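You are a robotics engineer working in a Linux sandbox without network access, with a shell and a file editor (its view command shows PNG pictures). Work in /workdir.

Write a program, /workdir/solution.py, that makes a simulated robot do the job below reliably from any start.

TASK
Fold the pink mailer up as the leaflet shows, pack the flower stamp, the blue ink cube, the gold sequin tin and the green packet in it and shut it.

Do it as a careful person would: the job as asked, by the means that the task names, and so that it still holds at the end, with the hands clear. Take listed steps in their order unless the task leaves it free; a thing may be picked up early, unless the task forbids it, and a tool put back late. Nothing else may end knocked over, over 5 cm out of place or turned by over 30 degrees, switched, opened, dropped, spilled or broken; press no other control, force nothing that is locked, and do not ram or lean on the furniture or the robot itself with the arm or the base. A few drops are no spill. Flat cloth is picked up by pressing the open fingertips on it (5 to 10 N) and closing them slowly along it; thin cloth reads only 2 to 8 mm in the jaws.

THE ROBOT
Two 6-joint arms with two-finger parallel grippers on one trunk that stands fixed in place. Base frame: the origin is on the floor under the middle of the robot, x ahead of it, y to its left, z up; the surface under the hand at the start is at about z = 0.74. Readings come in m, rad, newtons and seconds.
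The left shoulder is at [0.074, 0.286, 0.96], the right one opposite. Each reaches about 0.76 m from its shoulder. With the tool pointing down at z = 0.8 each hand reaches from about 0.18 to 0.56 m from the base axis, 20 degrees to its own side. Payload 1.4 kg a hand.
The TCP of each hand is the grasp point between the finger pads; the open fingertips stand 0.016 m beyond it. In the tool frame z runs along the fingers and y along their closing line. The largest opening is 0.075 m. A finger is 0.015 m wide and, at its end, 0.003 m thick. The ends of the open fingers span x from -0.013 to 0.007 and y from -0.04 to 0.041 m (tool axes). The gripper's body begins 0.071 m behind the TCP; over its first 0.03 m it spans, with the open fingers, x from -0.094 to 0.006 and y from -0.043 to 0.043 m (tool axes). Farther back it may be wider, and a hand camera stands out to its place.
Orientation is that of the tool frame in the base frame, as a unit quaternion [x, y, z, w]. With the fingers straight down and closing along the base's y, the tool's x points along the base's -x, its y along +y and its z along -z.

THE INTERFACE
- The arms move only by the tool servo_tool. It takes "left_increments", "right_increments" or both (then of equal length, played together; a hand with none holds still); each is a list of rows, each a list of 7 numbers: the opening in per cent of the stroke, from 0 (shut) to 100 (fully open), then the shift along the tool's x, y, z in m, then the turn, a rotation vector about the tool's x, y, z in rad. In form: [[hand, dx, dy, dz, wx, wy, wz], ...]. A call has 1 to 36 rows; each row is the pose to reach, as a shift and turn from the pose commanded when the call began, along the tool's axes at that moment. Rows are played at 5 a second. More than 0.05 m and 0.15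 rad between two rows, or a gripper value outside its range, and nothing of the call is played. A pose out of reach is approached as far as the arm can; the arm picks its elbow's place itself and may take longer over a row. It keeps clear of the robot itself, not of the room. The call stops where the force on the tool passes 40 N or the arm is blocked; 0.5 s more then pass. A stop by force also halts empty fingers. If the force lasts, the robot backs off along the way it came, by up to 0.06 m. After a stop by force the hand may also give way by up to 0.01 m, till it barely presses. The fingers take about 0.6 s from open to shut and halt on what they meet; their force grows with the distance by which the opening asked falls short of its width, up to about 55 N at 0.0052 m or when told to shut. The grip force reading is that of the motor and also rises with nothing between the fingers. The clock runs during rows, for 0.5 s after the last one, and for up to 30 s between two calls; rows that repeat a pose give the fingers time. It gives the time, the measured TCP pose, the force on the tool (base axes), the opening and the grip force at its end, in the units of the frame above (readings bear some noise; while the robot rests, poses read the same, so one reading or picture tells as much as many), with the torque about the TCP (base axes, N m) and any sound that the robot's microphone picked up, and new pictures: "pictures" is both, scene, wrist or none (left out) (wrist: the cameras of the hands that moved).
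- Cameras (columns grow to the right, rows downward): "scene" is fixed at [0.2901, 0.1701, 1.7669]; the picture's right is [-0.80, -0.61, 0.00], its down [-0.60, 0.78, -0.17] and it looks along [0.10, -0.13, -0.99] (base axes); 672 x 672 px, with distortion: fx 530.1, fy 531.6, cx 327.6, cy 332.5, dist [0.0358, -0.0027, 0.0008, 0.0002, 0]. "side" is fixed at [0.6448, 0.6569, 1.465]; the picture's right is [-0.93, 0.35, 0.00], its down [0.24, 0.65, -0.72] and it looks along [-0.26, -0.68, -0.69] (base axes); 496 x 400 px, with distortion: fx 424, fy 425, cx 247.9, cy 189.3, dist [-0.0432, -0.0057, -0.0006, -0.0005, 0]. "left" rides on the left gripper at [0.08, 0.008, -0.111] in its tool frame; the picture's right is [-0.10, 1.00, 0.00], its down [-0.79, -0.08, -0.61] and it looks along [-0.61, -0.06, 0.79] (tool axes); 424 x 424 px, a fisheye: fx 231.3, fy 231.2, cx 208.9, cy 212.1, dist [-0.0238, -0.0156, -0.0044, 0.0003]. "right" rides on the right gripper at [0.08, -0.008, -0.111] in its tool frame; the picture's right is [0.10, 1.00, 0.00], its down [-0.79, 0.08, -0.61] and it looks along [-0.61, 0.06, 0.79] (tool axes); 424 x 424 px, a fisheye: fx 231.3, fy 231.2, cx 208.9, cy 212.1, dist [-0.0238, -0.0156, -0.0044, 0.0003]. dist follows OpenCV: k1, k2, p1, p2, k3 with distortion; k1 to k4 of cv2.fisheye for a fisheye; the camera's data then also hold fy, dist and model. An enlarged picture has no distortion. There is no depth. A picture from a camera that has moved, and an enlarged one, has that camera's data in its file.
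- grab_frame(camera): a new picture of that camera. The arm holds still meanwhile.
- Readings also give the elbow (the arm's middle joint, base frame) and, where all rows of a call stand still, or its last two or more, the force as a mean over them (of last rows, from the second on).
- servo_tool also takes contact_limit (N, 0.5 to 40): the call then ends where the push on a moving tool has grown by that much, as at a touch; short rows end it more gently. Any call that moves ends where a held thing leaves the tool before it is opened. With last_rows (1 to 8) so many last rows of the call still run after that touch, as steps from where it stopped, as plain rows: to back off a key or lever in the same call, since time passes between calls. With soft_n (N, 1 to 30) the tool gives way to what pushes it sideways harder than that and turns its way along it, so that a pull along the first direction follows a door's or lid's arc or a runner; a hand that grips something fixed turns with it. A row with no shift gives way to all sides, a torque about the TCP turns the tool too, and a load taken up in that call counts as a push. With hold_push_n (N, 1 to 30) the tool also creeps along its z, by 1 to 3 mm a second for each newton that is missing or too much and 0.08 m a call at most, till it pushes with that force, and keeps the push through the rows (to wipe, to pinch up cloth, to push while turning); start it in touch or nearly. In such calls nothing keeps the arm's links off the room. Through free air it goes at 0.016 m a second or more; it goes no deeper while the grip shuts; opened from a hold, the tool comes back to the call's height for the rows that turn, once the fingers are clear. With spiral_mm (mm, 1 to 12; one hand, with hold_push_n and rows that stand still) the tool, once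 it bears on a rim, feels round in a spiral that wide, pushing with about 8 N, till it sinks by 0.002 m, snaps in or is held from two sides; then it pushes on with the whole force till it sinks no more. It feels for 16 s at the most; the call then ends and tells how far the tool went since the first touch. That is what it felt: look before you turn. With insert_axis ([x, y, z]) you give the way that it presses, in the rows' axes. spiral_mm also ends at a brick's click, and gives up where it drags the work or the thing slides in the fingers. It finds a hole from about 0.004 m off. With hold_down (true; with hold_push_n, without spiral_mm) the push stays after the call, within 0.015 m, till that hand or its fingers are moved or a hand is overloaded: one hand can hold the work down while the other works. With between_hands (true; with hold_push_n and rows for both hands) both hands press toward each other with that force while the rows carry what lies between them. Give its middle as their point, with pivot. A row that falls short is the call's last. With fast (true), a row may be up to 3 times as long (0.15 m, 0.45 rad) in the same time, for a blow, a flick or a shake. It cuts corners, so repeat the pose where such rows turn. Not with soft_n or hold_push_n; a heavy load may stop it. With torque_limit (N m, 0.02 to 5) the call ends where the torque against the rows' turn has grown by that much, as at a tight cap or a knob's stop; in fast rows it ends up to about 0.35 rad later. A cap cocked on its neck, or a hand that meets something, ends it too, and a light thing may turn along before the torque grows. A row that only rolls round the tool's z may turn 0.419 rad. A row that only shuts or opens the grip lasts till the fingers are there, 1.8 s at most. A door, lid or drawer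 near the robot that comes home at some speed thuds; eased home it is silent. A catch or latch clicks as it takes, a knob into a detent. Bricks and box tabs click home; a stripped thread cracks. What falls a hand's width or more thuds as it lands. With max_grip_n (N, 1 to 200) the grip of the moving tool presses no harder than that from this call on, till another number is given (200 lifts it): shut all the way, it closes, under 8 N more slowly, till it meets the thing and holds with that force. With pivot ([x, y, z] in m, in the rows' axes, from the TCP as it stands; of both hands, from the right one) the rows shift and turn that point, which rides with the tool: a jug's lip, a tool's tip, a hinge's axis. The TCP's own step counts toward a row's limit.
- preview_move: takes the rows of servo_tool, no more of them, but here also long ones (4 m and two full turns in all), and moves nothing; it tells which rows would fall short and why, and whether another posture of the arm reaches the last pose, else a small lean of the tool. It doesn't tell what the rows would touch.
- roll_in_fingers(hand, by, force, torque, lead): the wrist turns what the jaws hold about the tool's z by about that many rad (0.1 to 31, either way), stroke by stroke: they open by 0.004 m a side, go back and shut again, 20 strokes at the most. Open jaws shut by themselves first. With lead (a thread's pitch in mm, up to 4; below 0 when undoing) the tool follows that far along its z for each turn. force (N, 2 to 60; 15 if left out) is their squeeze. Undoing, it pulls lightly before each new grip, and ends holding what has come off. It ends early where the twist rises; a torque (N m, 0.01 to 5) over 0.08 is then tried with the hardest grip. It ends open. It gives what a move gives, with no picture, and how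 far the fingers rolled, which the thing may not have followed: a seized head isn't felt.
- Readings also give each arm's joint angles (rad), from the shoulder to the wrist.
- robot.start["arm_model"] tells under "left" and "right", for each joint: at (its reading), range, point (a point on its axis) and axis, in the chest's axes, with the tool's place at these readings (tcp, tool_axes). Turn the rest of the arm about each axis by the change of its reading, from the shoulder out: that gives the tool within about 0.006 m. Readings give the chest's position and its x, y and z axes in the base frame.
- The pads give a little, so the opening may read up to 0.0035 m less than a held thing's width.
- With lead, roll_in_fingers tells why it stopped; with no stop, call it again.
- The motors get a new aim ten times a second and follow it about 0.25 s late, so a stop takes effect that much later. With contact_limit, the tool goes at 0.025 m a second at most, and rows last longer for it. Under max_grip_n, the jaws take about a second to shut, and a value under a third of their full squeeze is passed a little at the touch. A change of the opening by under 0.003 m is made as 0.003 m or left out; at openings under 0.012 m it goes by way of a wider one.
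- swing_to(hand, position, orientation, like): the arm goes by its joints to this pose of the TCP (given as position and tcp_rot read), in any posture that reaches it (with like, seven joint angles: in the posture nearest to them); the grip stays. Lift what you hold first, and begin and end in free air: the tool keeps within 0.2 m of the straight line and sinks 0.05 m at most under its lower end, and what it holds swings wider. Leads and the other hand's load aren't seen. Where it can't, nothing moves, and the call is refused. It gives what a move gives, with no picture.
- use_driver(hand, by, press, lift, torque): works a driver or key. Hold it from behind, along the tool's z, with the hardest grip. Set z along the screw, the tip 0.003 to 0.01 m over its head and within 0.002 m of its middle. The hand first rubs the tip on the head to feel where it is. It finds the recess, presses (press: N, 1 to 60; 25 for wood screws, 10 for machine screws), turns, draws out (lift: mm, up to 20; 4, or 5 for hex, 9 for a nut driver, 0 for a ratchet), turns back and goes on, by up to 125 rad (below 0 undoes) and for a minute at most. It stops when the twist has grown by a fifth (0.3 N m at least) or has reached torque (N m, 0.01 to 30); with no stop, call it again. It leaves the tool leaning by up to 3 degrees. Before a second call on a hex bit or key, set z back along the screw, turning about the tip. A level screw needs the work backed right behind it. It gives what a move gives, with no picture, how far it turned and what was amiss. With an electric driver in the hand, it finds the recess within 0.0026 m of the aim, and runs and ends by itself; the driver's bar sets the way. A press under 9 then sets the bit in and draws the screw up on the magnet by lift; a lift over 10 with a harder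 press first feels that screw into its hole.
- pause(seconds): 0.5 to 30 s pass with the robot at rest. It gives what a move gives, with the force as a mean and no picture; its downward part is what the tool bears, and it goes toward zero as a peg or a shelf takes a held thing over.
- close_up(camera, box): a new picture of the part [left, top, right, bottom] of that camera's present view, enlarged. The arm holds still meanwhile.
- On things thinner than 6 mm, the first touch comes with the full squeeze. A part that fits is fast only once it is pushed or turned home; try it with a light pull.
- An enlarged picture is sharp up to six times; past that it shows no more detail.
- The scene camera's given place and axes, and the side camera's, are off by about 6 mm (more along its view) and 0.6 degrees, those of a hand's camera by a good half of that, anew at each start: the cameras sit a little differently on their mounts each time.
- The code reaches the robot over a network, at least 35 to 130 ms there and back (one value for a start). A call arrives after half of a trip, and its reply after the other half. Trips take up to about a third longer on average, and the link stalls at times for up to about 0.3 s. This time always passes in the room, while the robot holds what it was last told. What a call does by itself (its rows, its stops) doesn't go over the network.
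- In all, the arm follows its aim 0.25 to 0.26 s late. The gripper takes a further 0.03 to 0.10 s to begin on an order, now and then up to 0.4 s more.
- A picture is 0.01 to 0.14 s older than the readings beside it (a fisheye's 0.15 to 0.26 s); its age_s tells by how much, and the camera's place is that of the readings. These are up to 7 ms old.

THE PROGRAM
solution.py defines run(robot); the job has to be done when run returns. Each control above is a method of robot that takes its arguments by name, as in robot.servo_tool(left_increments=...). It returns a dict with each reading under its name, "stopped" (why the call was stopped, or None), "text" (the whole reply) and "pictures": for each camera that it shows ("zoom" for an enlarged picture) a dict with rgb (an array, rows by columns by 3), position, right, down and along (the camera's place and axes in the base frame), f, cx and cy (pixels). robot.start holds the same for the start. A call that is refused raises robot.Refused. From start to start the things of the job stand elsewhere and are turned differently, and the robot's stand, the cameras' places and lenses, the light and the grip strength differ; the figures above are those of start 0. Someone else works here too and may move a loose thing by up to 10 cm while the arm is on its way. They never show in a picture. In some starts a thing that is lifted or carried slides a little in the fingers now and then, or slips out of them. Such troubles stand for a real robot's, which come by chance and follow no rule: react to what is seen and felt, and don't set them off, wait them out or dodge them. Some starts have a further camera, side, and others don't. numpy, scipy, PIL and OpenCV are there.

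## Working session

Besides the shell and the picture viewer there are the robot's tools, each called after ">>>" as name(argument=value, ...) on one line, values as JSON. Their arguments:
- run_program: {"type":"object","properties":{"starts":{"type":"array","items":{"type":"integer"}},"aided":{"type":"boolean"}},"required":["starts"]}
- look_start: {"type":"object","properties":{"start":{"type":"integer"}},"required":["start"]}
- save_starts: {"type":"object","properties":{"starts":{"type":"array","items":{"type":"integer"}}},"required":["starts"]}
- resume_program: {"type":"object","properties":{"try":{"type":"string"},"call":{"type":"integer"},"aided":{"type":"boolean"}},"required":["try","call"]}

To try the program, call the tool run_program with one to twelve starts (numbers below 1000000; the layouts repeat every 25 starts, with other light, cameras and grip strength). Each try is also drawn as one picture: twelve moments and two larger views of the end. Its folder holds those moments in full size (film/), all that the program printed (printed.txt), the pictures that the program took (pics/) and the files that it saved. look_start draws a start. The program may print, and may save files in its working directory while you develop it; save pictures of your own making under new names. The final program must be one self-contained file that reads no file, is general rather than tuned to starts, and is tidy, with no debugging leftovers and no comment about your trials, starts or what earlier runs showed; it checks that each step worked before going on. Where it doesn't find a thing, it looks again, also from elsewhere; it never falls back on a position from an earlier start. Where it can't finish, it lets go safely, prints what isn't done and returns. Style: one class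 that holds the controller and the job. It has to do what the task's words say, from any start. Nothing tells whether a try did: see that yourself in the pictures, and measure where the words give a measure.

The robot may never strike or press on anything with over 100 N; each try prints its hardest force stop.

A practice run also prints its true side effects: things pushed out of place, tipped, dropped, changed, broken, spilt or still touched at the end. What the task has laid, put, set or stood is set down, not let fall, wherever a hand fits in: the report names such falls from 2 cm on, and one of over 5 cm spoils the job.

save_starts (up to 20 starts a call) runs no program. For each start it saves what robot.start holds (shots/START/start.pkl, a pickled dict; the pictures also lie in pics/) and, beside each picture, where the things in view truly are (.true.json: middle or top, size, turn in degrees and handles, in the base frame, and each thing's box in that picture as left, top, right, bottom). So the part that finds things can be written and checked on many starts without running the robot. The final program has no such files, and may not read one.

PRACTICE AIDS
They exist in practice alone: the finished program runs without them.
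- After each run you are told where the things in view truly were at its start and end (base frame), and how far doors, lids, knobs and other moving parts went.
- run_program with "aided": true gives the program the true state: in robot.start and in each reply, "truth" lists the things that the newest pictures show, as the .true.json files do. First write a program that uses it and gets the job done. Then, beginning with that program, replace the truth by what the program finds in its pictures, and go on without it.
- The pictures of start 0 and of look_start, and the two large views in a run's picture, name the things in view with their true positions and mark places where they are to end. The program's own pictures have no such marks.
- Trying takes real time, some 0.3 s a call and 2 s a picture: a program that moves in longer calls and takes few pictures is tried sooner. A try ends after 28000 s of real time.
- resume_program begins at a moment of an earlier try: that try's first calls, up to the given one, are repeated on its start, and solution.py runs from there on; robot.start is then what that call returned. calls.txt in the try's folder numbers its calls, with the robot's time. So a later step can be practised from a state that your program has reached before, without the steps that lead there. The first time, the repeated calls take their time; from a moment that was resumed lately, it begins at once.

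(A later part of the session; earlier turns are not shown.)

```bash
cd /workdir; cat dev/lib.py dev/model.py dev/kin.py
```

```text
import numpy as np, cv2, pickle, os, json, time
from scipy.spatial.transform import Rotation as Rot, Slerp
np.set_printoptions(precision=4, suppress=True, linewidth=170)
DOWN=np.diag([-1.,1.,-1.])
def Rx(a): return Rot.from_euler('x',a,degrees=True).as_matrix()
def Ry(a): return Rot.from_euler('y',a,degrees=True).as_matrix()
def Rz(a): return Rot.from_euler('z',a,degrees=True).as_matrix()
def A(*a): return np.array(a,float)
def project(pic,P):
    P=np.asarray(P,float).reshape(-1,3)-pic['position']
    x,y,z=P@np.asarray(pic['right']),P@np.asarray(pic['down']),P@np.asarray(pic['along'])
    fy=pic.get('fy',pic['f']); d=pic.get('dist')
    if pic.get('model')=='fisheye':
        r=np.hypot(x,y)+1e-12; t=np.minimum(np.arctan2(r,z),1.35); t2=t*t
        s=t*(1+t2*(d[0]+t2*(d[1]+t2*(d[2]+t2*d[3]))))/r; x,y=x*s,y*s
    else:
        z=np.maximum(z,.005); x,y=x/z,y/z
        if d is not None:
            r2=x*x+y*y; k=1+r2*(d[0]+r2*(d[1]+r2*d[4]))
            x,y=x*k+2*d[2]*x*y+d[3]*(r2+2*x*x), y*k+d[2]*(r2+2*y*y)+2*d[3]*x*y
    return np.c_[pic['f']*x+pic['cx'],fy*y+pic['cy']]
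class Dev:
    def __init__(s,robot,state=None):
        s.robot=robot; s.r=dict(robot.start); s.n=0; s.pics=dict(robot.start.get('pictures',{})); s.truth={}
        s.cmd={h:s.pose(h) for h in('left','right')}; s.grip={'left':100.,'right':100.}; s.mem={}
        s.note(robot.start)
        if state:
            with open(f'/workdir/runs/{state[0]}/states.pkl','rb') as f:
                while True:
                    try: t=pickle.load(f)
                    except EOFError: break
                    if t['n']==state[1]: st=t
            s.st=st
            s.cmd,s.grip,s.n,s.mem=st['cmd'],st['grip'],st['n'],st['mem']
            s.r={**st['r'],**s.r}; s.pics={**st['pics'],**s.pics}; s.truth={**st['truth'],**s.truth}
    def note(s,r):
        s.r.update({k:v for k,v in r.items() if k not in('pictures','truth')})
        for k,p in r.get('pictures',{}).items(): s.pics[k]=p
        for t in r.get('truth',[]) or []: s.truth[t['name']]=dict(t,n=s.n)
    def call(s,name,**kw):
        r=getattr(s.robot,name)(**kw); s.n+=1; s.note(r); s.last=r
        return r
    def save(s):
        with open('states.pkl','ab') as f: pickle.dump(dict(cmd=s.cmd,grip=s.grip,n=s.n,mem=s.mem,r=s.r,truth=s.truth,x=s.e.x,P=s.e.P,pics={k:{a:b for a,b in p.items() if a!='rgb'} for k,p in s.pics.items()}),f)
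    def pose(s,h): return np.array(s.r[h+'_position'],float),Rot.from_quat(s.r[h+'_tcp_rot']).as_matrix()
    def F(s,h): return np.array(s.r[h+'_contact_force'])
    def dense(s,h,way,step,turn):
        p,R=s.cmd[h]; g=s.grip[h]; out=[]
        for w in way:
            p1=p if w[0] is None else np.asarray(w[0],float); R1=R if len(w)<2 or w[1] is None else w[1]; g1=g if len(w)<3 or w[2] is None else w[2]
            rv=Rot.from_matrix(R.T@R1).as_rotvec()
            n=max(1,int(np.ceil(max(np.linalg.norm(p1-p)/step,np.linalg.norm(rv)/turn)-1e-6)))
            for i in range(1,n+1): out.append((p+(p1-p)*i/n,R@Rot.from_rotvec(rv*i/n).as_matrix(),g+(g1-g)*i/n))
            p,R,g=p1,R1,g1
        return out
    def move(s,left=None,right=None,step=.03,turn=.12,pictures=None,quiet=False,**kw):
        import re
        ways={h:s.dense(h,w,step,turn) for h,w in(('left',left),('right',right)) if w}
        n=max(len(w) for w in ways.values())
        for w in ways.values(): w+= [w[-1]]*(n-len(w))
        for i in range(0,n,36):
            args={}
            for h,w in ways.items():
                p0,R0=s.cmd[h]
                args[h+'_increments']=[[float(np.clip(g,0,100)),*map(float,R0.T@(p-p0)),*map(float,Rot.from_matrix(R0.T@R).as_rotvec())] for p,R,g in w[i:i+36]]
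            if pictures and i+36>=n: args['pictures']=pictures
            r=s.call('servo_tool',**args,**kw)
            if r['stopped']:
                print('STOPPED',r['stopped'][:90])
                k=i+int(re.search(r'row (\d+)',r['stopped']).group(1))-1
                rest={h:ways[h][k:] if h in ways else [(*s.cmd[h],s.grip[h])] for h in s.cmd}
                for h in s.cmd: s.cmd[h]=s.pose(h); s.grip[h]=rest[h][0][2]
                if 'left the tool' in r['stopped']: return s.move(**rest,step=step,turn=turn,pictures=pictures,quiet=quiet,**kw)
                break
            for h,w in ways.items():
                p,R,g=w[i:i+36][-1]; s.cmd[h]=(p,R); s.grip[h]=g
        if not quiet:
            for h in ways: s.show(h)
        return r
    def show(s,h):
        p,R=s.pose(h); pc,Rc=s.cmd[h]
        print(f'#{s.n} t={s.r["t"]} {h} p={p} err={np.round((p-pc)*1000,1)} rot={np.round(np.degrees(Rot.from_matrix(R@Rc.T).as_rotvec()),1)} F={s.F(h)} gap={s.r[h+"_finger_gap"]} gf={s.r[h+"_grasp_force"]} q={np.round(np.delete(s.r[h+"_joint angles"],2),2)}')
    def zoom(s,cam,P,half):
        pic=s.pics[cam]; uv=project(pic,P)[0]
        d=np.linalg.norm(np.asarray(P)-pic['position']); k=half*pic['f']/d
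        W,H={'scene':(672,672),'side':(496,400)}.get(cam,(424,424))
        u=np.clip(uv[0],k,W-k); v=np.clip(uv[1],k*H/W,H-k*H/W)
        r=s.call('close_up',camera=cam,box=[int(u-k),int(v-k*H/W),int(u+k),int(v+k*H/W)])
        return r['pictures']['zoom']
    def angles(s,only=None):
        t={n:s.truth.get('pink mailer '+k) for n,k in TRUE.items()}; m=s.truth['pink mailer']
        print('   ang:',' '.join(f"{n}={v['now']:.1f}{'' if v['n']==s.n else '*'}" for n,v in t.items() if v and (n in only.split() if only else abs(v['now'])>.4)),'|',m['centre'],m['yaw']+90,m['tilt'])
    def tang(s): return {n:s.truth['pink mailer '+k]['now'] for n,k in TRUE.items() if 'pink mailer '+k in s.truth}
    def box(s):
        m=s.truth['pink mailer']; return A(*m['centre'][:2],.74),Rz(m['yaw']+90)
def _mir(pts): return [(x,-y) for x,y in pts][::-1]
def _panels():
    ear=[(64.3,94.8),(122,94.8),(120,127),(106,152),(68,152),(64.3,148)]
    notch=[(-124.3+11*np.cos(a),11*np.sin(a)) for a in np.radians([90,60,30,0,-30,-60,-90])]
    corner=[(277.5+22*np.sin(a),60.2+22*np.cos(a)) for a in np.radians([90,67.5,45,22.5,0])]
    P={'base':(None,None,None,[(-61.5,-98.2),(61.5,-98.2),(61.5,98.2),(-61.5,98.2)]),
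       'front':('base',(-61.5,0),(0,1),[(-61.5,-94.8),(-61.5,94.8),(-124.3,94.8)]+notch+[(-124.3,-94.8)]),
       'back':('base',(61.5,0),(0,-1),[(61.5,94.8),(61.5,-94.8),(124.7,-94.8),(124.7,94.8)]),
       'lid':('back',(124.7,0),(0,-1),[(124.7,87.4),(124.7,-87.4),(243.8,-87.4),(243.8,87.4)]),
       'tuck':('lid',(243.8,0),(0,-1),[(243.8,82.2),(243.8,-82.2)]+_mir(corner)+corner)}
    side={'fear':('front',94.8,[(-122,94.8),(-64.3,94.8),(-64.3,148),(-68,152),(-106,152),(-120,127)]),
          'bear':('back',94.8,ear),
          'outer':('base',98.2,[(-61.5,98.2),(61.5,98.2),(62.8,105),(62.8,161.3),(-62.8,161.3),(-62.8,105)]),
          'top':('outer',161.3,[(-58.7,161.3),(58.7,161.3),(58.4,168.1),(-58.4,168.1)]),
          'inner':('top',168.1,[(-58.4,168.1),(58.4,168.1),(55.8,228.5),(44.5,228.5),(42.5,231.5),(22.5,231.5),(20.5,228.5),(-20.5,228.5),(-22.5,231.5),(-42.5,231.5),(-44.5,228.5),(-55.8,228.5)]),
          'wing':('lid',87.4,[(127,87.4),(236,87.4),(217.5,140.5),(177,140.5),(163,132.5),(151,124),(139,112.5),(132,104),(128,96)])}
    for s,t in((1,'L'),(-1,'R')):
        for n,(par,y,pts) in side.items():
            if s<0: pts=[(x,-y_) for x,y_ in [pts[1],pts[0]]+pts[:1:-1]]
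            P[n+t]=(par+t if par in side else par,(0,s*y),(s,0),pts)
    return {n:(par,h and A(*h,1.5)/1000,ax and A(*ax,0),np.c_[np.array(pts,float),np.full(len(pts),1.5)]/1000) for n,(par,h,ax,pts) in P.items()}
PANELS=_panels()
SLOTS=[np.array([(x-12.5,y-2.2,1.5),(x-12.5,y+2.2,1.5),(x+12.5,y+2.2,1.5),(x+12.5,y-2.2,1.5)])/1000 for x in(-32.5,32.5) for y in(-91.4,91.4)]
TRUE={'front':'front wall','back':'back wall','lid':'lid','tuck':'tuck flap'}
for t,w in(('L','left'),('R','right')):
    TRUE.update({'fear'+t:w+' front ear','bear'+t:w+' back ear','outer'+t:w+' outer wall','top'+t:w+' wall top','inner'+t:w+' inner wall','wing'+t:w+' lid wing'})
def frames(ang):
    T={}
    for n,(par,h,ax,pts) in PANELS.items():
        if par is None: T[n]=(np.eye(3),np.zeros(3)); continue
        R=cv2.Rodrigues(ax*np.radians(ang.get(n,0.)))[0]; Rp,tp=T[par]
        T[n]=(Rp@R,Rp@(h-R@h)+tp)
    return T
def chroma(rgb):
    f=cv2.GaussianBlur(rgb.astype(np.float32),(0,0),.7)
    return (f[...,0]+f[...,2]-2*f[...,1])/(f.sum(2)+40)
def flat_edges(step=.004):
    pts,nor=[],[]
    loops=[p[3] for p in PANELS.values()]+SLOTS
    for poly in loops:
        for a,b in zip(poly,np.roll(poly,-1,0)):
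            L=np.linalg.norm(b-a); k=int(L/step)
            for t in (np.arange(k)+.5)/max(k,1):
                pts.append(a+(b-a)*t); nor.append(np.cross((b-a)/L,A(0,0,1)))
    pts,nor=np.array(pts),np.array(nor)
    def inside(q): 
        f=lambda poly: cv2.pointPolygonTest((poly[:,:2]*1000).astype(np.float32),(float(q[0]*1000),float(q[1]*1000)),False)>=0
        return any(f(p[3]) for p in PANELS.values()) and not any(f(s) for s in SLOTS)
    keep=np.array([not inside(p+n*.0012) and not inside(p+n*.0036) for p,n in zip(pts,nor)])
    return pts[keep],nor[keep]
FE,FN=flat_edges()
def moved(pic,x):
    R=Rot.from_rotvec(x[3:6]).as_matrix()
    return dict(pic,position=pic['position']+x[:3],right=R@pic['right'],down=R@pic['down'],along=R@pic['along'])
def fit_cam(pic,c,B,verbose=False):
    """camera pose correction from the flat blank at c,B"""
    ch=chroma(pic['rgb']); H,W=ch.shape; x=np.zeros(6)
    lum=cv2.GaussianBlur(pic['rgb'].astype(np.float32).sum(2),(0,0),.7)
    P=FE@B.T+c; N=FN@B.T
    for it,rad in enumerate([30,30,20,20,12,12,6,6,3,3,3]):
        cam=moved(pic,x); view=P-cam['position']
        Q=P+np.sign((view*N).sum(1))[:,None]*A(0,0,.0015)
        uv=project(cam,Q); t=project(cam,Q+np.cross(A(0,0,1),N)*.001)-uv; n=np.c_[t[:,1],-t[:,0]]; n/=np.linalg.norm(n,axis=1)[:,None]
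        n*=np.sign(((project(cam,Q+N*.001)-uv)*n).sum(1))[:,None]
        s=np.arange(-rad-2,rad+2.01,.5); g=(uv[:,None]+s[None,:,None]*n[:,None]).astype(np.float32)
        v=cv2.remap(ch,g[...,0],g[...,1],cv2.INTER_LINEAR,borderValue=np.nan); l=cv2.remap(lum,g[...,0],g[...,1],cv2.INTER_LINEAR)
        d=np.nan_to_num(v[:,:-4]-v[:,4:]); s2=s[2:-2]; d[(l[:,4:]<.4*l[:,:-4])]=0
        j=np.clip((d*np.exp(-.5*(s2/rad/1.5)**2)).argmax(1),1,len(s2)-2); i=np.arange(len(j)); a,b,e=d[i,j-1],d[i,j],d[i,j+1]
        off=s2[j]+.5*np.clip(.5*(a-e)/np.minimum(a-2*b+e,-1e-9),-1,1); ok=(b>.05)&(view@cam['along']>.02)
        J=np.stack([((project(moved(pic,x+dx),Q)-uv)*n).sum(1)/1e-4 for dx in np.eye(6)*1e-4],1)
        dx=np.zeros(6); pr=np.diag(1/A(.02,.02,.02,.08,.08,.08)**2)
        for _ in range(5):
            sg=max(.4,rad/4); w=ok/(1+((off-J@dx)/sg)**2)/sg**2
            dx=np.linalg.solve(J.T@(J*w[:,None])+pr,J.T@(w*off)-pr@x)
        x+=dx
    res=(off-J@dx)[ok]
    return x,ok.sum(),np.median(abs(res))
def draw(pic,c,B,ang={},k=2):
    im=cv2.resize(pic['rgb'],None,fx=k,fy=k,interpolation=cv2.INTER_CUBIC); T=frames(ang)
    for n,poly in [(n,p[3]) for n,p in PANELS.items()]+[('base',s) for s in SLOTS]:
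        R,t=T[n]; q=np.concatenate([np.linspace(a,b,8) for a,b in zip(poly,np.roll(poly,-1,0))])
        uv=(project(pic,(q@R.T+t)@B.T+c)+.5)*k-.5
        cv2.polylines(im,[np.round(np.clip(uv,-5e3,5e3)*16).astype(np.int32)],True,(0,0,255),1,cv2.LINE_AA,4)
    return im
def rod(v): return cv2.Rodrigues(np.asarray(v,float))[0]
def rvec(R): return Rot.from_matrix(R).as_rotvec()
class Kin:
    def __init__(s,m,chest):
        k=[0,1,3,4,5,6]
        s.at=np.array(m['at'])[k]; s.lim=np.array(m['range'])[k]; s.pt=np.array(m['point'])[k]+chest; s.ax=np.array(m['axis'])[k]
        s.ax/=np.linalg.norm(s.ax,axis=1)[:,None]
        s.tcp=np.array(m['tcp'])+chest; s.R=Rot.from_matrix(np.array(m['tool_axes']).T).as_matrix()
    def fk(s,q,full=False):
        R=np.eye(3); t=np.zeros(3); P=[]; X=[]
        for p,a,d in zip(s.pt,s.ax,q-s.at):
            P.append(R@p+t); X.append(R@a); r=rod(a*d); t=t+R@(p-r@p); R=R@r
        if full: return R@s.tcp+t,R@s.R,np.array(P),np.array(X)
        return R@s.tcp+t,R@s.R
    def ik(s,p,R,q,margin=.03,shift=0,off=np.zeros(3)):
        """p is the place of the point off; the turn gives way first"""
        q=np.array(q,float); lo,hi=s.lim[:,0]+margin,s.lim[:,1]-margin; lo[2]=.36; lo=lo+shift; hi=hi+shift
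        for w in(.2,.015):
            for _ in range(25):
                p0,R0,P,X=s.fk(q,True); p0=p0+R0@off; e=np.r_[p-p0,w*cv2.Rodrigues(R@R0.T)[0].ravel()]
                if np.linalg.norm(e)<1e-4: return q,0.,0.
                J=np.c_[np.cross(X,p0-P),w*X].T; free=np.ones(6,bool)
                for k in range(3):
                    Jf=J*free; dq=np.linalg.solve(Jf.T@Jf+w*w*2.5e-4*np.eye(6),Jf.T@e); stuck=((q<=lo)&(dq<0))|((q>=hi)&(dq>0))
                    if not (stuck&free).any(): break
                    free&=~stuck
                q=np.clip(q+dq*min(1,.3/(abs(dq).max()+1e-12)),lo,hi)
                if abs(dq).max()<1e-3: break
        return q,np.linalg.norm(e[:3]),np.degrees(np.linalg.norm(e[3:])/w)
def qof(r,h): return np.delete(np.array(r[h+'_joint angles'],float),2)
```

```bash
cd /workdir; cat dev/est.py dev/help.py
```

```text
TABLE=.74; STIFF=A(180,280,110,11.5,14,9)
NAMES=[n for n in PANELS if n!='base']
ARM={'left':0,'right':21}; SCENE=42; BOX=48; ANG={n:54+i for i,n in enumerate(NAMES)}; NX=54+len(NAMES)
CHAIN={}
for _n,_p in PANELS.items(): CHAIN[_n]=[] if _p[0] is None else CHAIN[_p[0]]+[_n]
def _outline(poly,step=.004):
    P,N=[],[]
    for a,b in zip(poly,np.roll(poly,-1,0)):
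        L=np.linalg.norm(b-a); k=max(1,int(round(L/step)))
        for t in (np.arange(k)+.5)/k: P.append(a+(b-a)*t); N.append(np.cross((b-a)/L,A(0,0,1)))
    return np.array(P),np.array(N)
RIM=[(n,*_outline(p[3])) for n,p in PANELS.items()]+[('base',*_outline(s)) for s in SLOTS]
def sample(img,g): return cv2.remap(img,g[...,0].astype(np.float32),g[...,1].astype(np.float32),cv2.INTER_LINEAR,borderValue=np.nan)
class Est:
    def __init__(s,start):
        s.kin={h:Kin(start['arm_model'][h],np.array(start['chest position'])) for h in ARM}
        d=np.radians(1); sd=np.r_[A(8,8,4)/1000,A(.3,.6,1)*d,A(1,1,2.5,2.5,2.5)*d,A(1,1.5,5,8)/1000,[.004]*3,[.3*d]*3]
        s.x=np.zeros(NX)
        for o in ARM.values(): s.x[o+11:o+15]=A(.5,1.8,8,12)/1000
        s.P=np.diag(np.r_[sd,sd,A(6,6,9)/1000,[.6*d]*3,.1,.1,1e-4,1e-4,1e-4,.3,[1e-3]*len(NAMES)]**2); s.x[BOX+2]=TABLE
    def load(s,h,q):
        p,R,P,X=s.kin[h].fk(q,True)
        ms=np.array([(P[1]+P[2])/2,(P[2]+P[3])/2,(P[3]+P[4])/2,P[4],p+R@A(-.044,0,-.09)]); m=A(1.5,1,.45,.4,.7)
        out=[]
        for j in range(1,5):
            v=m[j-1:]@(ms[j-1:]-P[j]); out.append(-9.81*(v[1]*X[j][0]-v[0]*X[j][1]))
        return np.array(out)
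    def dq(s,h,q,x=None,g=None):
        a=(s.x if x is None else x)[ARM[h]:]; d=np.r_[0,a[6:11]]; d[1:5]+=a[11:15]*(s.load(h,q) if g is None else g); return d
    def hand(s,h,q,x=None,g=None):
        a=(s.x if x is None else x)[ARM[h]:]; K=s.kin[h]; p,R=K.fk(q+s.dq(h,q,x,g)); Z=rod(a[3:6])
        return Z@(p-K.pt[0])+K.pt[0]+a[:3],Z@R
    def command(s,h,p,R,q,off=np.zeros(3)):
        a=s.x[ARM[h]:]; K=s.kin[h]; Z=rod(a[3:6]); d=s.dq(h,q)
        qt,e,f=K.ik(Z.T@(p-K.pt[0]-a[:3])+K.pt[0],Z.T@R,q+d,shift=d,off=off)
        return qt-s.dq(h,qt-d),e,f
    def camera(s,pic,x=None):
        x=s.x if x is None else x; C=np.c_[pic['right'],pic['down'],pic['along']]
        if pic['cam'] not in ARM:
            return pic['position']+x[SCENE:SCENE+3],rod(x[SCENE+3:SCENE+6])@C
        h=pic['cam']; p0,R0=pic['read']; p,R=s.hand(h,pic['q'],x,pic['g']); a=x[ARM[h]:]
        return p+R@(R0.T@(pic['position']-p0)+a[15:18]),R@rod(a[18:21])@R0.T@C
    def placed(s,pic,x=None,extra=np.zeros(6)):
        p,C=s.camera(pic,x); C=rod(extra[3:])@C
        return dict(pic,position=p+extra[:3],right=C[:,0],down=C[:,1],along=C[:,2])
    def tag(s,pic,cam,r):
        pic=dict(pic,cam=cam)
        if cam in ARM: q=qof(r,cam); pic.update(q=q,read=s.kin[cam].fk(q),g=s.load(cam,q),pose=(np.array(r[cam+'_position']),Rot.from_quat(r[cam+'_tcp_rot']).as_matrix()),gap=r[cam+'_finger_gap'])
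        return pic
    def fingers(s,pic,radii=(30,30,20,12,8,5,4,4)):
        h=pic['cam']; o=ARM[h]+15; p0,R0=pic['pose']; C0=R0.T@np.c_[pic['right'],pic['down'],pic['along']]; t0=R0.T@(pic['position']-p0)
        L=[((6,0,16),(-4.9,0,16),4),((-4.9,0,16),(-16,0,4),8),((-16,0,4),(-26.6,0,-13),12),((6,2.9,16),(6,0,16),3),((6,7.66,-10.9),(6,2.9,16),12),((6,15.6,-30),(6,7.66,-10.9),12)]
        P=np.concatenate([A(*a)+np.outer(np.linspace(.15,.85,n),A(*b)-A(*a)) for a,b,n in L])/1000+A(0,pic['gap']/2,0); T=np.concatenate([np.tile(A(*b)-A(*a),(n,1)) for a,b,n in L])*1e-5
        sg=np.repeat([1,-1],len(P)); P=np.r_[P,P*A(1,-1,1)]; T=np.r_[T,T*A(1,-1,1)]
        lum=cv2.GaussianBlur(pic['rgb'].astype(np.float32).sum(2),(0,0),1.0); x=s.x.copy(); Lam=np.linalg.inv(s.P)
        def see(m,Q): C=rod(m[3:])@C0; return project(dict(pic,position=t0+m[:3],right=C[:,0],down=C[:,1],along=C[:,2]),Q)
        for rad in radii:
            m=x[o:o+6]; uv=see(m,P); t=see(m,P+T)-uv; n=np.c_[t[:,1],-t[:,0]]*-sg[:,None]; n/=np.linalg.norm(n,axis=1)[:,None]
            u=np.arange(-rad-2,rad+2.01,.25); l=sample(lum,uv[:,None]+u[None,:,None]*n[:,None]); d=np.nan_to_num(l[:,8:]-l[:,:-8]); off=u[4:-4][d.argmax(1)]; ok=d.max(1)>25
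            J=np.zeros((len(P),NX)); J[:,o:o+6]=np.stack([((see(m+e,P)-uv)*n).sum(1)/1e-5 for e in np.eye(6)*1e-5],1); dx=np.zeros(NX); sd=max(.7,rad/4)
            for _ in range(5):
                w=.5*ok/(1+((off-J@dx)/sd)**2)/sd**2; H=J.T@(J*w[:,None])+Lam; dx=np.linalg.solve(H,J.T@(w*off)-Lam@(x-s.x))
            x+=dx
        s.x=x; s.P=np.linalg.inv(H)
        return int((ok&(abs(off)<1)).sum()),len(P),np.round(x[o:o+6]*1000,1)
    def box(s,x=None):
        b=(s.x if x is None else x)[BOX:]; return b[:3].copy(),rod(A(b[3],b[4],0))@rod(A(0,0,b[5]))
    def angles(s,x=None): return {n:np.degrees((s.x if x is None else x)[i]) for n,i in ANG.items()}
    def world(s,x=None):
        c,B=s.box(x); return {n:(B@R,B@t+c) for n,(R,t) in frames(s.angles(x)).items()}
    def reset(s,i,mean,sd):
        s.P[i,:]=0; s.P[:,i]=0; s.P[i,i]=sd**2
        if mean is not None: s.x[i]=mean
    def bent(s,sd=5,**ang):
        for n,a in ang.items(): s.reset(ANG[n],None if a is None else np.radians(a),np.radians(sd))
    def shifted(s,m=.01,deg=4):
        for i,v in((0,m),(1,m),(5,np.radians(deg))): s.P[BOX+i,BOX+i]+=v*v
    def edges(s,cam,T):
        H,W=cam['rgb'].shape[:2]; mask=np.zeros((H,W),np.uint8); parts=[]
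        order=[0]+list(range(len(PANELS),len(RIM)))+list(range(1,len(PANELS)))
        for k in order:
            n,P,N=RIM[k]; R,t=T[n]; P=P@R.T+t; N=N@R.T; z=R[:,2]*.0015
            a,b=project(cam,P+z),project(cam,P-z); px=lambda u:np.round(np.clip(u,-3e3,3e3)*8).astype(np.int32)
            if k<len(PANELS):
                for u in(a,b): cv2.fillPoly(mask,[px(u)],255,cv2.LINE_8,3)
                cv2.fillPoly(mask,[px((a+b)/2)],255,cv2.LINE_8,3)
            else: cv2.fillPoly(mask,[px((a+b)/2)],0,cv2.LINE_8,3)
            m=(a+b)/2; t=project(cam,P+np.cross(R[:,2],N)*.001)-m; nn=np.c_[t[:,1],-t[:,0]]; nn/=np.linalg.norm(nn,axis=1)[:,None]+1e-9
            nn*=np.where(((project(cam,P+N*.001)-m)*nn).sum(1)<0,-1,1)[:,None]
            up=((a-b)*nn).sum(1)>0
            parts.append((np.where(up[:,None],P+z,P-z),np.where(up[:,None],a,b),nn,np.full(len(P),list(PANELS).index(n))))
        Q,uv,nn,who=map(np.concatenate,zip(*parts))
        v=Q-cam['position']; front=v@cam['along']>.45*np.linalg.norm(v,axis=1)
        m=sample(mask.astype(np.float32),uv[:,None]+A(1.8,2.8)[None,:,None]*nn[:,None])
        ok=front&(m.max(1)<128)
        return Q[ok],uv[ok],nn[ok],who[ok]
    def observe(s,pics,radii=(20,14,10,6,4,3,3)):
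        n=NX+6*len(pics); x0=np.r_[s.x,np.zeros(n-NX)]; x=x0.copy(); Lam=np.zeros((n,n)); Lam[:NX,:NX]=np.linalg.inv(s.P)
        maps=[]
        for k,pic in enumerate(pics):
            sd=np.repeat(A(.0006,.002) if pic['cam'] in ARM else A(.0002,.0003),3); i=np.arange(6)+NX+6*k; Lam[i,i]=1/sd**2
            maps.append((chroma(pic['rgb']),cv2.GaussianBlur(pic['rgb'].astype(np.float32).sum(2),(0,0),.7)))
        for rad in radii:
            T=s.world(x); c,B=s.box(x); Js,offs,info=[],[],[]
            for k,pic in enumerate(pics):
                e=NX+6*k; cam=s.placed(pic,x,x[e:e+6]); Q,uv,nn,who=s.edges(cam,T)
                if len(Q)<3: info.append((0,0)); continue
                u=np.arange(-rad-2,rad+2.01,.5); g=uv[:,None]+u[None,:,None]*nn[:,None]; v,l=sample(maps[k][0],g),sample(maps[k][1],g)
                d=np.nan_to_num(v[:,:-4]-v[:,4:]); u=u[2:-2]; d[l[:,4:]<.4*l[:,:-4]]=0
                j=np.clip((d*np.exp(-.5*(u/rad/1.5)**2)).argmax(1),1,len(u)-2); i=np.arange(len(j)); a,b,f=d[i,j-1],d[i,j],d[i,j+1]
                off=u[j]+.5*np.clip(.5*(a-f)/np.minimum(a-2*b+f,-1e-9),-1,1); ok=b>.05; info.append((len(Q),int((ok&(abs(off)<1.2)).sum())))
                Q,uv,nn,who,off=Q[ok],uv[ok],nn[ok],who[ok],off[ok]
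                G=np.stack([((project(cam,Q+dx)-uv)*nn).sum(1)/1e-4 for dx in np.eye(3)*1e-4],1)
                J=np.zeros((len(Q),n)); Jc=-np.c_[G,np.cross(Q-cam['position'],G)]; J[:,e:e+6]=Jc
                p0,C0=s.camera(pic,x); o=ARM.get(pic['cam'],SCENE)
                for i in range(o,o+(21 if o!=SCENE else 6)):
                    y=x.copy(); y[i]+=1e-5; p1,C1=s.camera(pic,y); D=C1@np.linalg.inv(C0)
                    J[:,i]=Jc@np.r_[p1-p0,D[2,1],D[0,2],D[1,0]]/1e-5
                J[:,BOX:BOX+6]=np.c_[G,np.cross(Q-c,G)]
                for nm,i in ANG.items():
                    m=np.isin(who,[a for a,b in enumerate(PANELS) if nm in CHAIN[b]]); R,t=T[nm]
                    J[m,i]=np.cross(Q[m]-(R@PANELS[nm][1]+t),G[m])@(R@PANELS[nm][2])
                Js.append(J); offs.append(off)
            if not Js: return info
            J,off=np.concatenate(Js),np.concatenate(offs); dx=np.zeros(n); sg=max(.6,rad/4)
            for _ in range(5):
                w=.3/(1+((off-J@dx)/sg)**2)/sg**2; Hs=J.T@(J*w[:,None])+Lam
                dx=np.linalg.solve(Hs,J.T@(w*off)-Lam@(x-x0))
            x+=dx
        s.x=x[:NX]; s.P=np.linalg.inv(Hs)[:NX,:NX]; s.extra=x[NX:]
        return info
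class Bot(Dev):
    def __init__(s,robot,state=None):
        Dev.__init__(s,robot,state)
        if not state: s.mem.update(start={k:robot.start[k] for k in('arm_model','chest position')},q={h:qof(s.r,h) for h in ARM})
        s.e=Est(s.mem['start']); s.q=s.mem['q']
        if state: s.e.x,s.e.P=s.st['x'],s.st['P']
        s.off=s.mem.setdefault('off',{h:A(0,0,.016) for h in ARM}); s.force=s.mem.setdefault('force',{h:np.zeros(3) for h in ARM})
    def pic(s,cam): return s.e.tag(s.pics[cam],cam,s.r)
    def tip(s,h):
        q=qof(s.r,h); p,R=s.e.hand(h,q); p0,R0=s.e.kin[h].fk(q); p1,R1=s.pose(h); D=R@R0.T; p,R=p+D@(p1-p0),D@R1
        return p+R@s.off[h],R
    def aim(s,h):
        p,R=s.e.hand(h,s.q[h]); return p+R@s.off[h],R
    def path(s,h,way,step,turn):
        p,R=s.aim(h); g=s.grip[h]; F=s.force[h]; out=[]
        for w in way:
            w=tuple(w)+(None,)*(4-len(w)); p1,R1,g1,F1=[a if b is None else b for a,b in zip((p,R,g,F),w)]
            rv=rvec(R.T@R1); n=max(1,int(np.ceil(max(np.linalg.norm(p1-p)/step,np.linalg.norm(rv)/turn,np.linalg.norm(F1-F)/4)-1e-6)))
            for t in np.arange(1,n+1)/n: out.append((p+(p1-p)*t,R@rod(rv*t),g+(g1-g)*t,F+(F1-F)*t))
            p,R,g,F=p1,R1,g1,F1
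        return out
    def go(s,left=None,right=None,step=.025,turn=.11,pictures=None,hold=0,**kw):
        """waypoints (tip, R, grip, force) in the true frame"""
        plan={}; s.save(); worst=0
        for h,way in(('left',left),('right',right)):
            if not way: continue
            q=s.q[h]; plan[h]=[]; K=s.e.kin[h]
            for p,R,g,F in s.path(h,way,step,turn):
                q,e,f=s.e.command(h,p,R,q,s.off[h]); worst=max(worst,f)
                if e>.003 or f>25: raise RuntimeError(f'{h} unreachable {p} {e} {f} {q}')
                p0,R0,P,X=K.fk(q,True); tau=np.cross(X,p0+R0@s.off[h]-P)@F
                plan[h].append((*K.fk(q+tau/STIFF),g))
            plan[h]+=[plan[h][-1]]*hold; s.q[h]=q; s.force[h]=F
        if worst>1: print('   gave way',round(worst,1))
        r=s.move(**plan,step=.05,turn=.149,pictures=pictures,quiet=True,**kw)
        if 'out of reach' in r['text']: raise RuntimeError([l for l in r['text'].split('\n') if 'reach' in l])
        if r['stopped']:
            for h in ARM: s.cmd[h]=s.pose(h); s.q[h]=qof(s.r,h); s.force[h]=np.zeros(3)
        for h in plan: s.tell(h)
        for l in r['text'].split('\n'):
            if any(w in l for w in('sound','click','thud','heard')): print('   >>',l)
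        return r
    def tell(s,h):
        c,B=s.e.box(); p,R=s.tip(h); a,Ra=s.aim(h)
        print(f'#{s.n} t={s.r["t"]} {h[0]} tip={np.round((p-c)@B*1000,1)} err={np.round((p-a)@B*1000,1)} rot={np.degrees(np.linalg.norm(rvec(R@Ra.T))):.1f} F={np.round(s.F(h)@B,1)} gap={s.r[h+"_finger_gap"]*1000:.1f}')
    def at(s,x,y,z): c,B=s.e.box(); return c+B@A(x,y,z)/1000
    def ori(s,M): return s.e.box()[1]@M@DOWN
    def calib(s):
        c,B=s.box(); s.e.x[BOX:BOX+2]=c[:2]; s.e.x[BOX+5]=np.arctan2(B[1,0],B[0,0]); s.e.reset(BOX,None,.0004); s.e.reset(BOX+1,None,.0004); s.e.reset(BOX+5,None,.005)
        for k,(rx,ry,rz) in enumerate([(0,-10,0),(0,-35,60),(20,-20,-60),(-20,-30,0)]):
            w={}
            for h,sg in(('left',1),('right',-1)):
                p=s.at(30,sg*170,110); sh=s.e.kin[h].pt[0]; az=np.degrees(np.arctan2(*(p-sh)[1::-1]))
                w[h]=[(p,Rz(az)@Rx(-sg*(rx+10))@Ry(ry)@Rz(-sg*rz)@DOWN,100)]
            s.go(**w,pictures='wrist' if k else 'both',hold=1,step=.04,turn=.14)
            if k==0:
                for h in ARM: print(s.e.fingers(s.e.tag(s.call('close_up',camera=h,box=[120,140,300,320])['pictures']['zoom'],h,s.r)))
            print(s.e.observe([s.pic(h) for h in list(ARM)+([] if k else ['scene'])],(30,30,20,14,10,6,4,3,3)),np.round(s.e.extra*1000,1))
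SG={'left':1,'right':-1}
def loc(d,h): c,B=d.e.box(); return (d.tip(h)[0]-c)@B*1000
def laim(d,h): c,B=d.e.box(); return (d.aim(h)[0]-c)@B*1000
def both(d,*pts,M=None,g=None,hands=SG,**kw):
    w={}
    for h in hands:
        s=SG[h]; S=np.diag([1,s,1]); w[h]=[(d.at(p[0],s*p[1],p[2]),None if M is None else d.ori(S@M@S),g) for p in pts]
    return d.go(**w,**kw)
def touch(d,pts,z=4,need=2.5):
    z={h:z for h in pts}; todo=list(pts)
    for k in range(8):
        d.go(**{h:[(d.at(*pts[h],z[h]),)] for h in todo},hold=1)
        todo=[h for h in todo if loc(d,h)[2]-z[h]<need]
        if not todo: break
        for h in todo: z[h]-=2
    for h in pts:
        R=d.tip(h)[1]; d.off[h]=d.off[h]+A(0,0,loc(d,h)[2]/1000/-R[2,2])
    print('off',d.off)
def look(d,cams=('left','right','scene'),radii=(14,10,6,4,3,3),sh=.003):
    if sh: d.e.shifted(sh,sh*300)
    info=d.e.observe([d.pic(c) for c in cams],radii); c,B=d.e.box(); print('   look',info,np.round(c,4),round(np.degrees(np.arctan2(B[1,0],B[0,0])),2))
def W(d,p=None,M=None,g=None,F=None):
    return (None if p is None else d.at(*p),None if M is None else d.ori(M),g,None if F is None else d.e.box()[1]@A(*F))
def one(d,h,*pts,M=None,g=None,F=None,**kw):
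    return d.go(**{h:[W(d,p,M,g,F) for p in pts]},**kw)
def two(d,L,R,ML=None,MR=None,g=None,**kw):
    return d.go(**{h:[W(d,p,M,g) for p in pts] for h,pts,M in(('left',L,ML),('right',R,MR))},**kw)
def azim(d,h,p):
    v=(d.at(*p)-d.e.kin[h].pt[0])@d.e.box()[1]; return np.degrees(np.arctan2(v[1],v[0]))
def reach(d,h,pts,M,margin=.015):
    K=d.e.kin[h]; q=d.q[h]
    for p in pts:
        R=d.ori(M); P=d.at(*p)-R@d.off[h]; u=(P-K.pt[0])*A(1,1,0); q,e,f=d.e.command(h,P+margin*u/np.linalg.norm(u),R,q)
        if e>.001 or f>.5: return False
    return True
def first(d,h,pts,Ms):
    for k,M in enumerate(Ms):
        if reach(d,h,pts,M): print('   posture',h,k); return M
    raise RuntimeError('no posture '+h)
def hold(d,h,H,N=20,p0=8,g=100,M=None,z=3):
    d.off[h]=A(.006,0,.016)
    if M is None: M=first(d,h,[(*H,0),(*H,40)],[Rz(azim(d,h,(*H,0)))@Ry(-p) for p in range(p0,50,4)])
    d.go(**{h:[W(d,(*H,z+30),M,g),W(d,(*H,z+8))]})
    d.go(**{h:[W(d,(*H,z-1)),W(d,F=(0,0,-N))]},step=.005)
def unhold(d,h,up=35):
    p=laim(d,h); d.go(**{h:[W(d,F=(0,0,0)),W(d,(p[0],p[1],p[2]+up))]})
```

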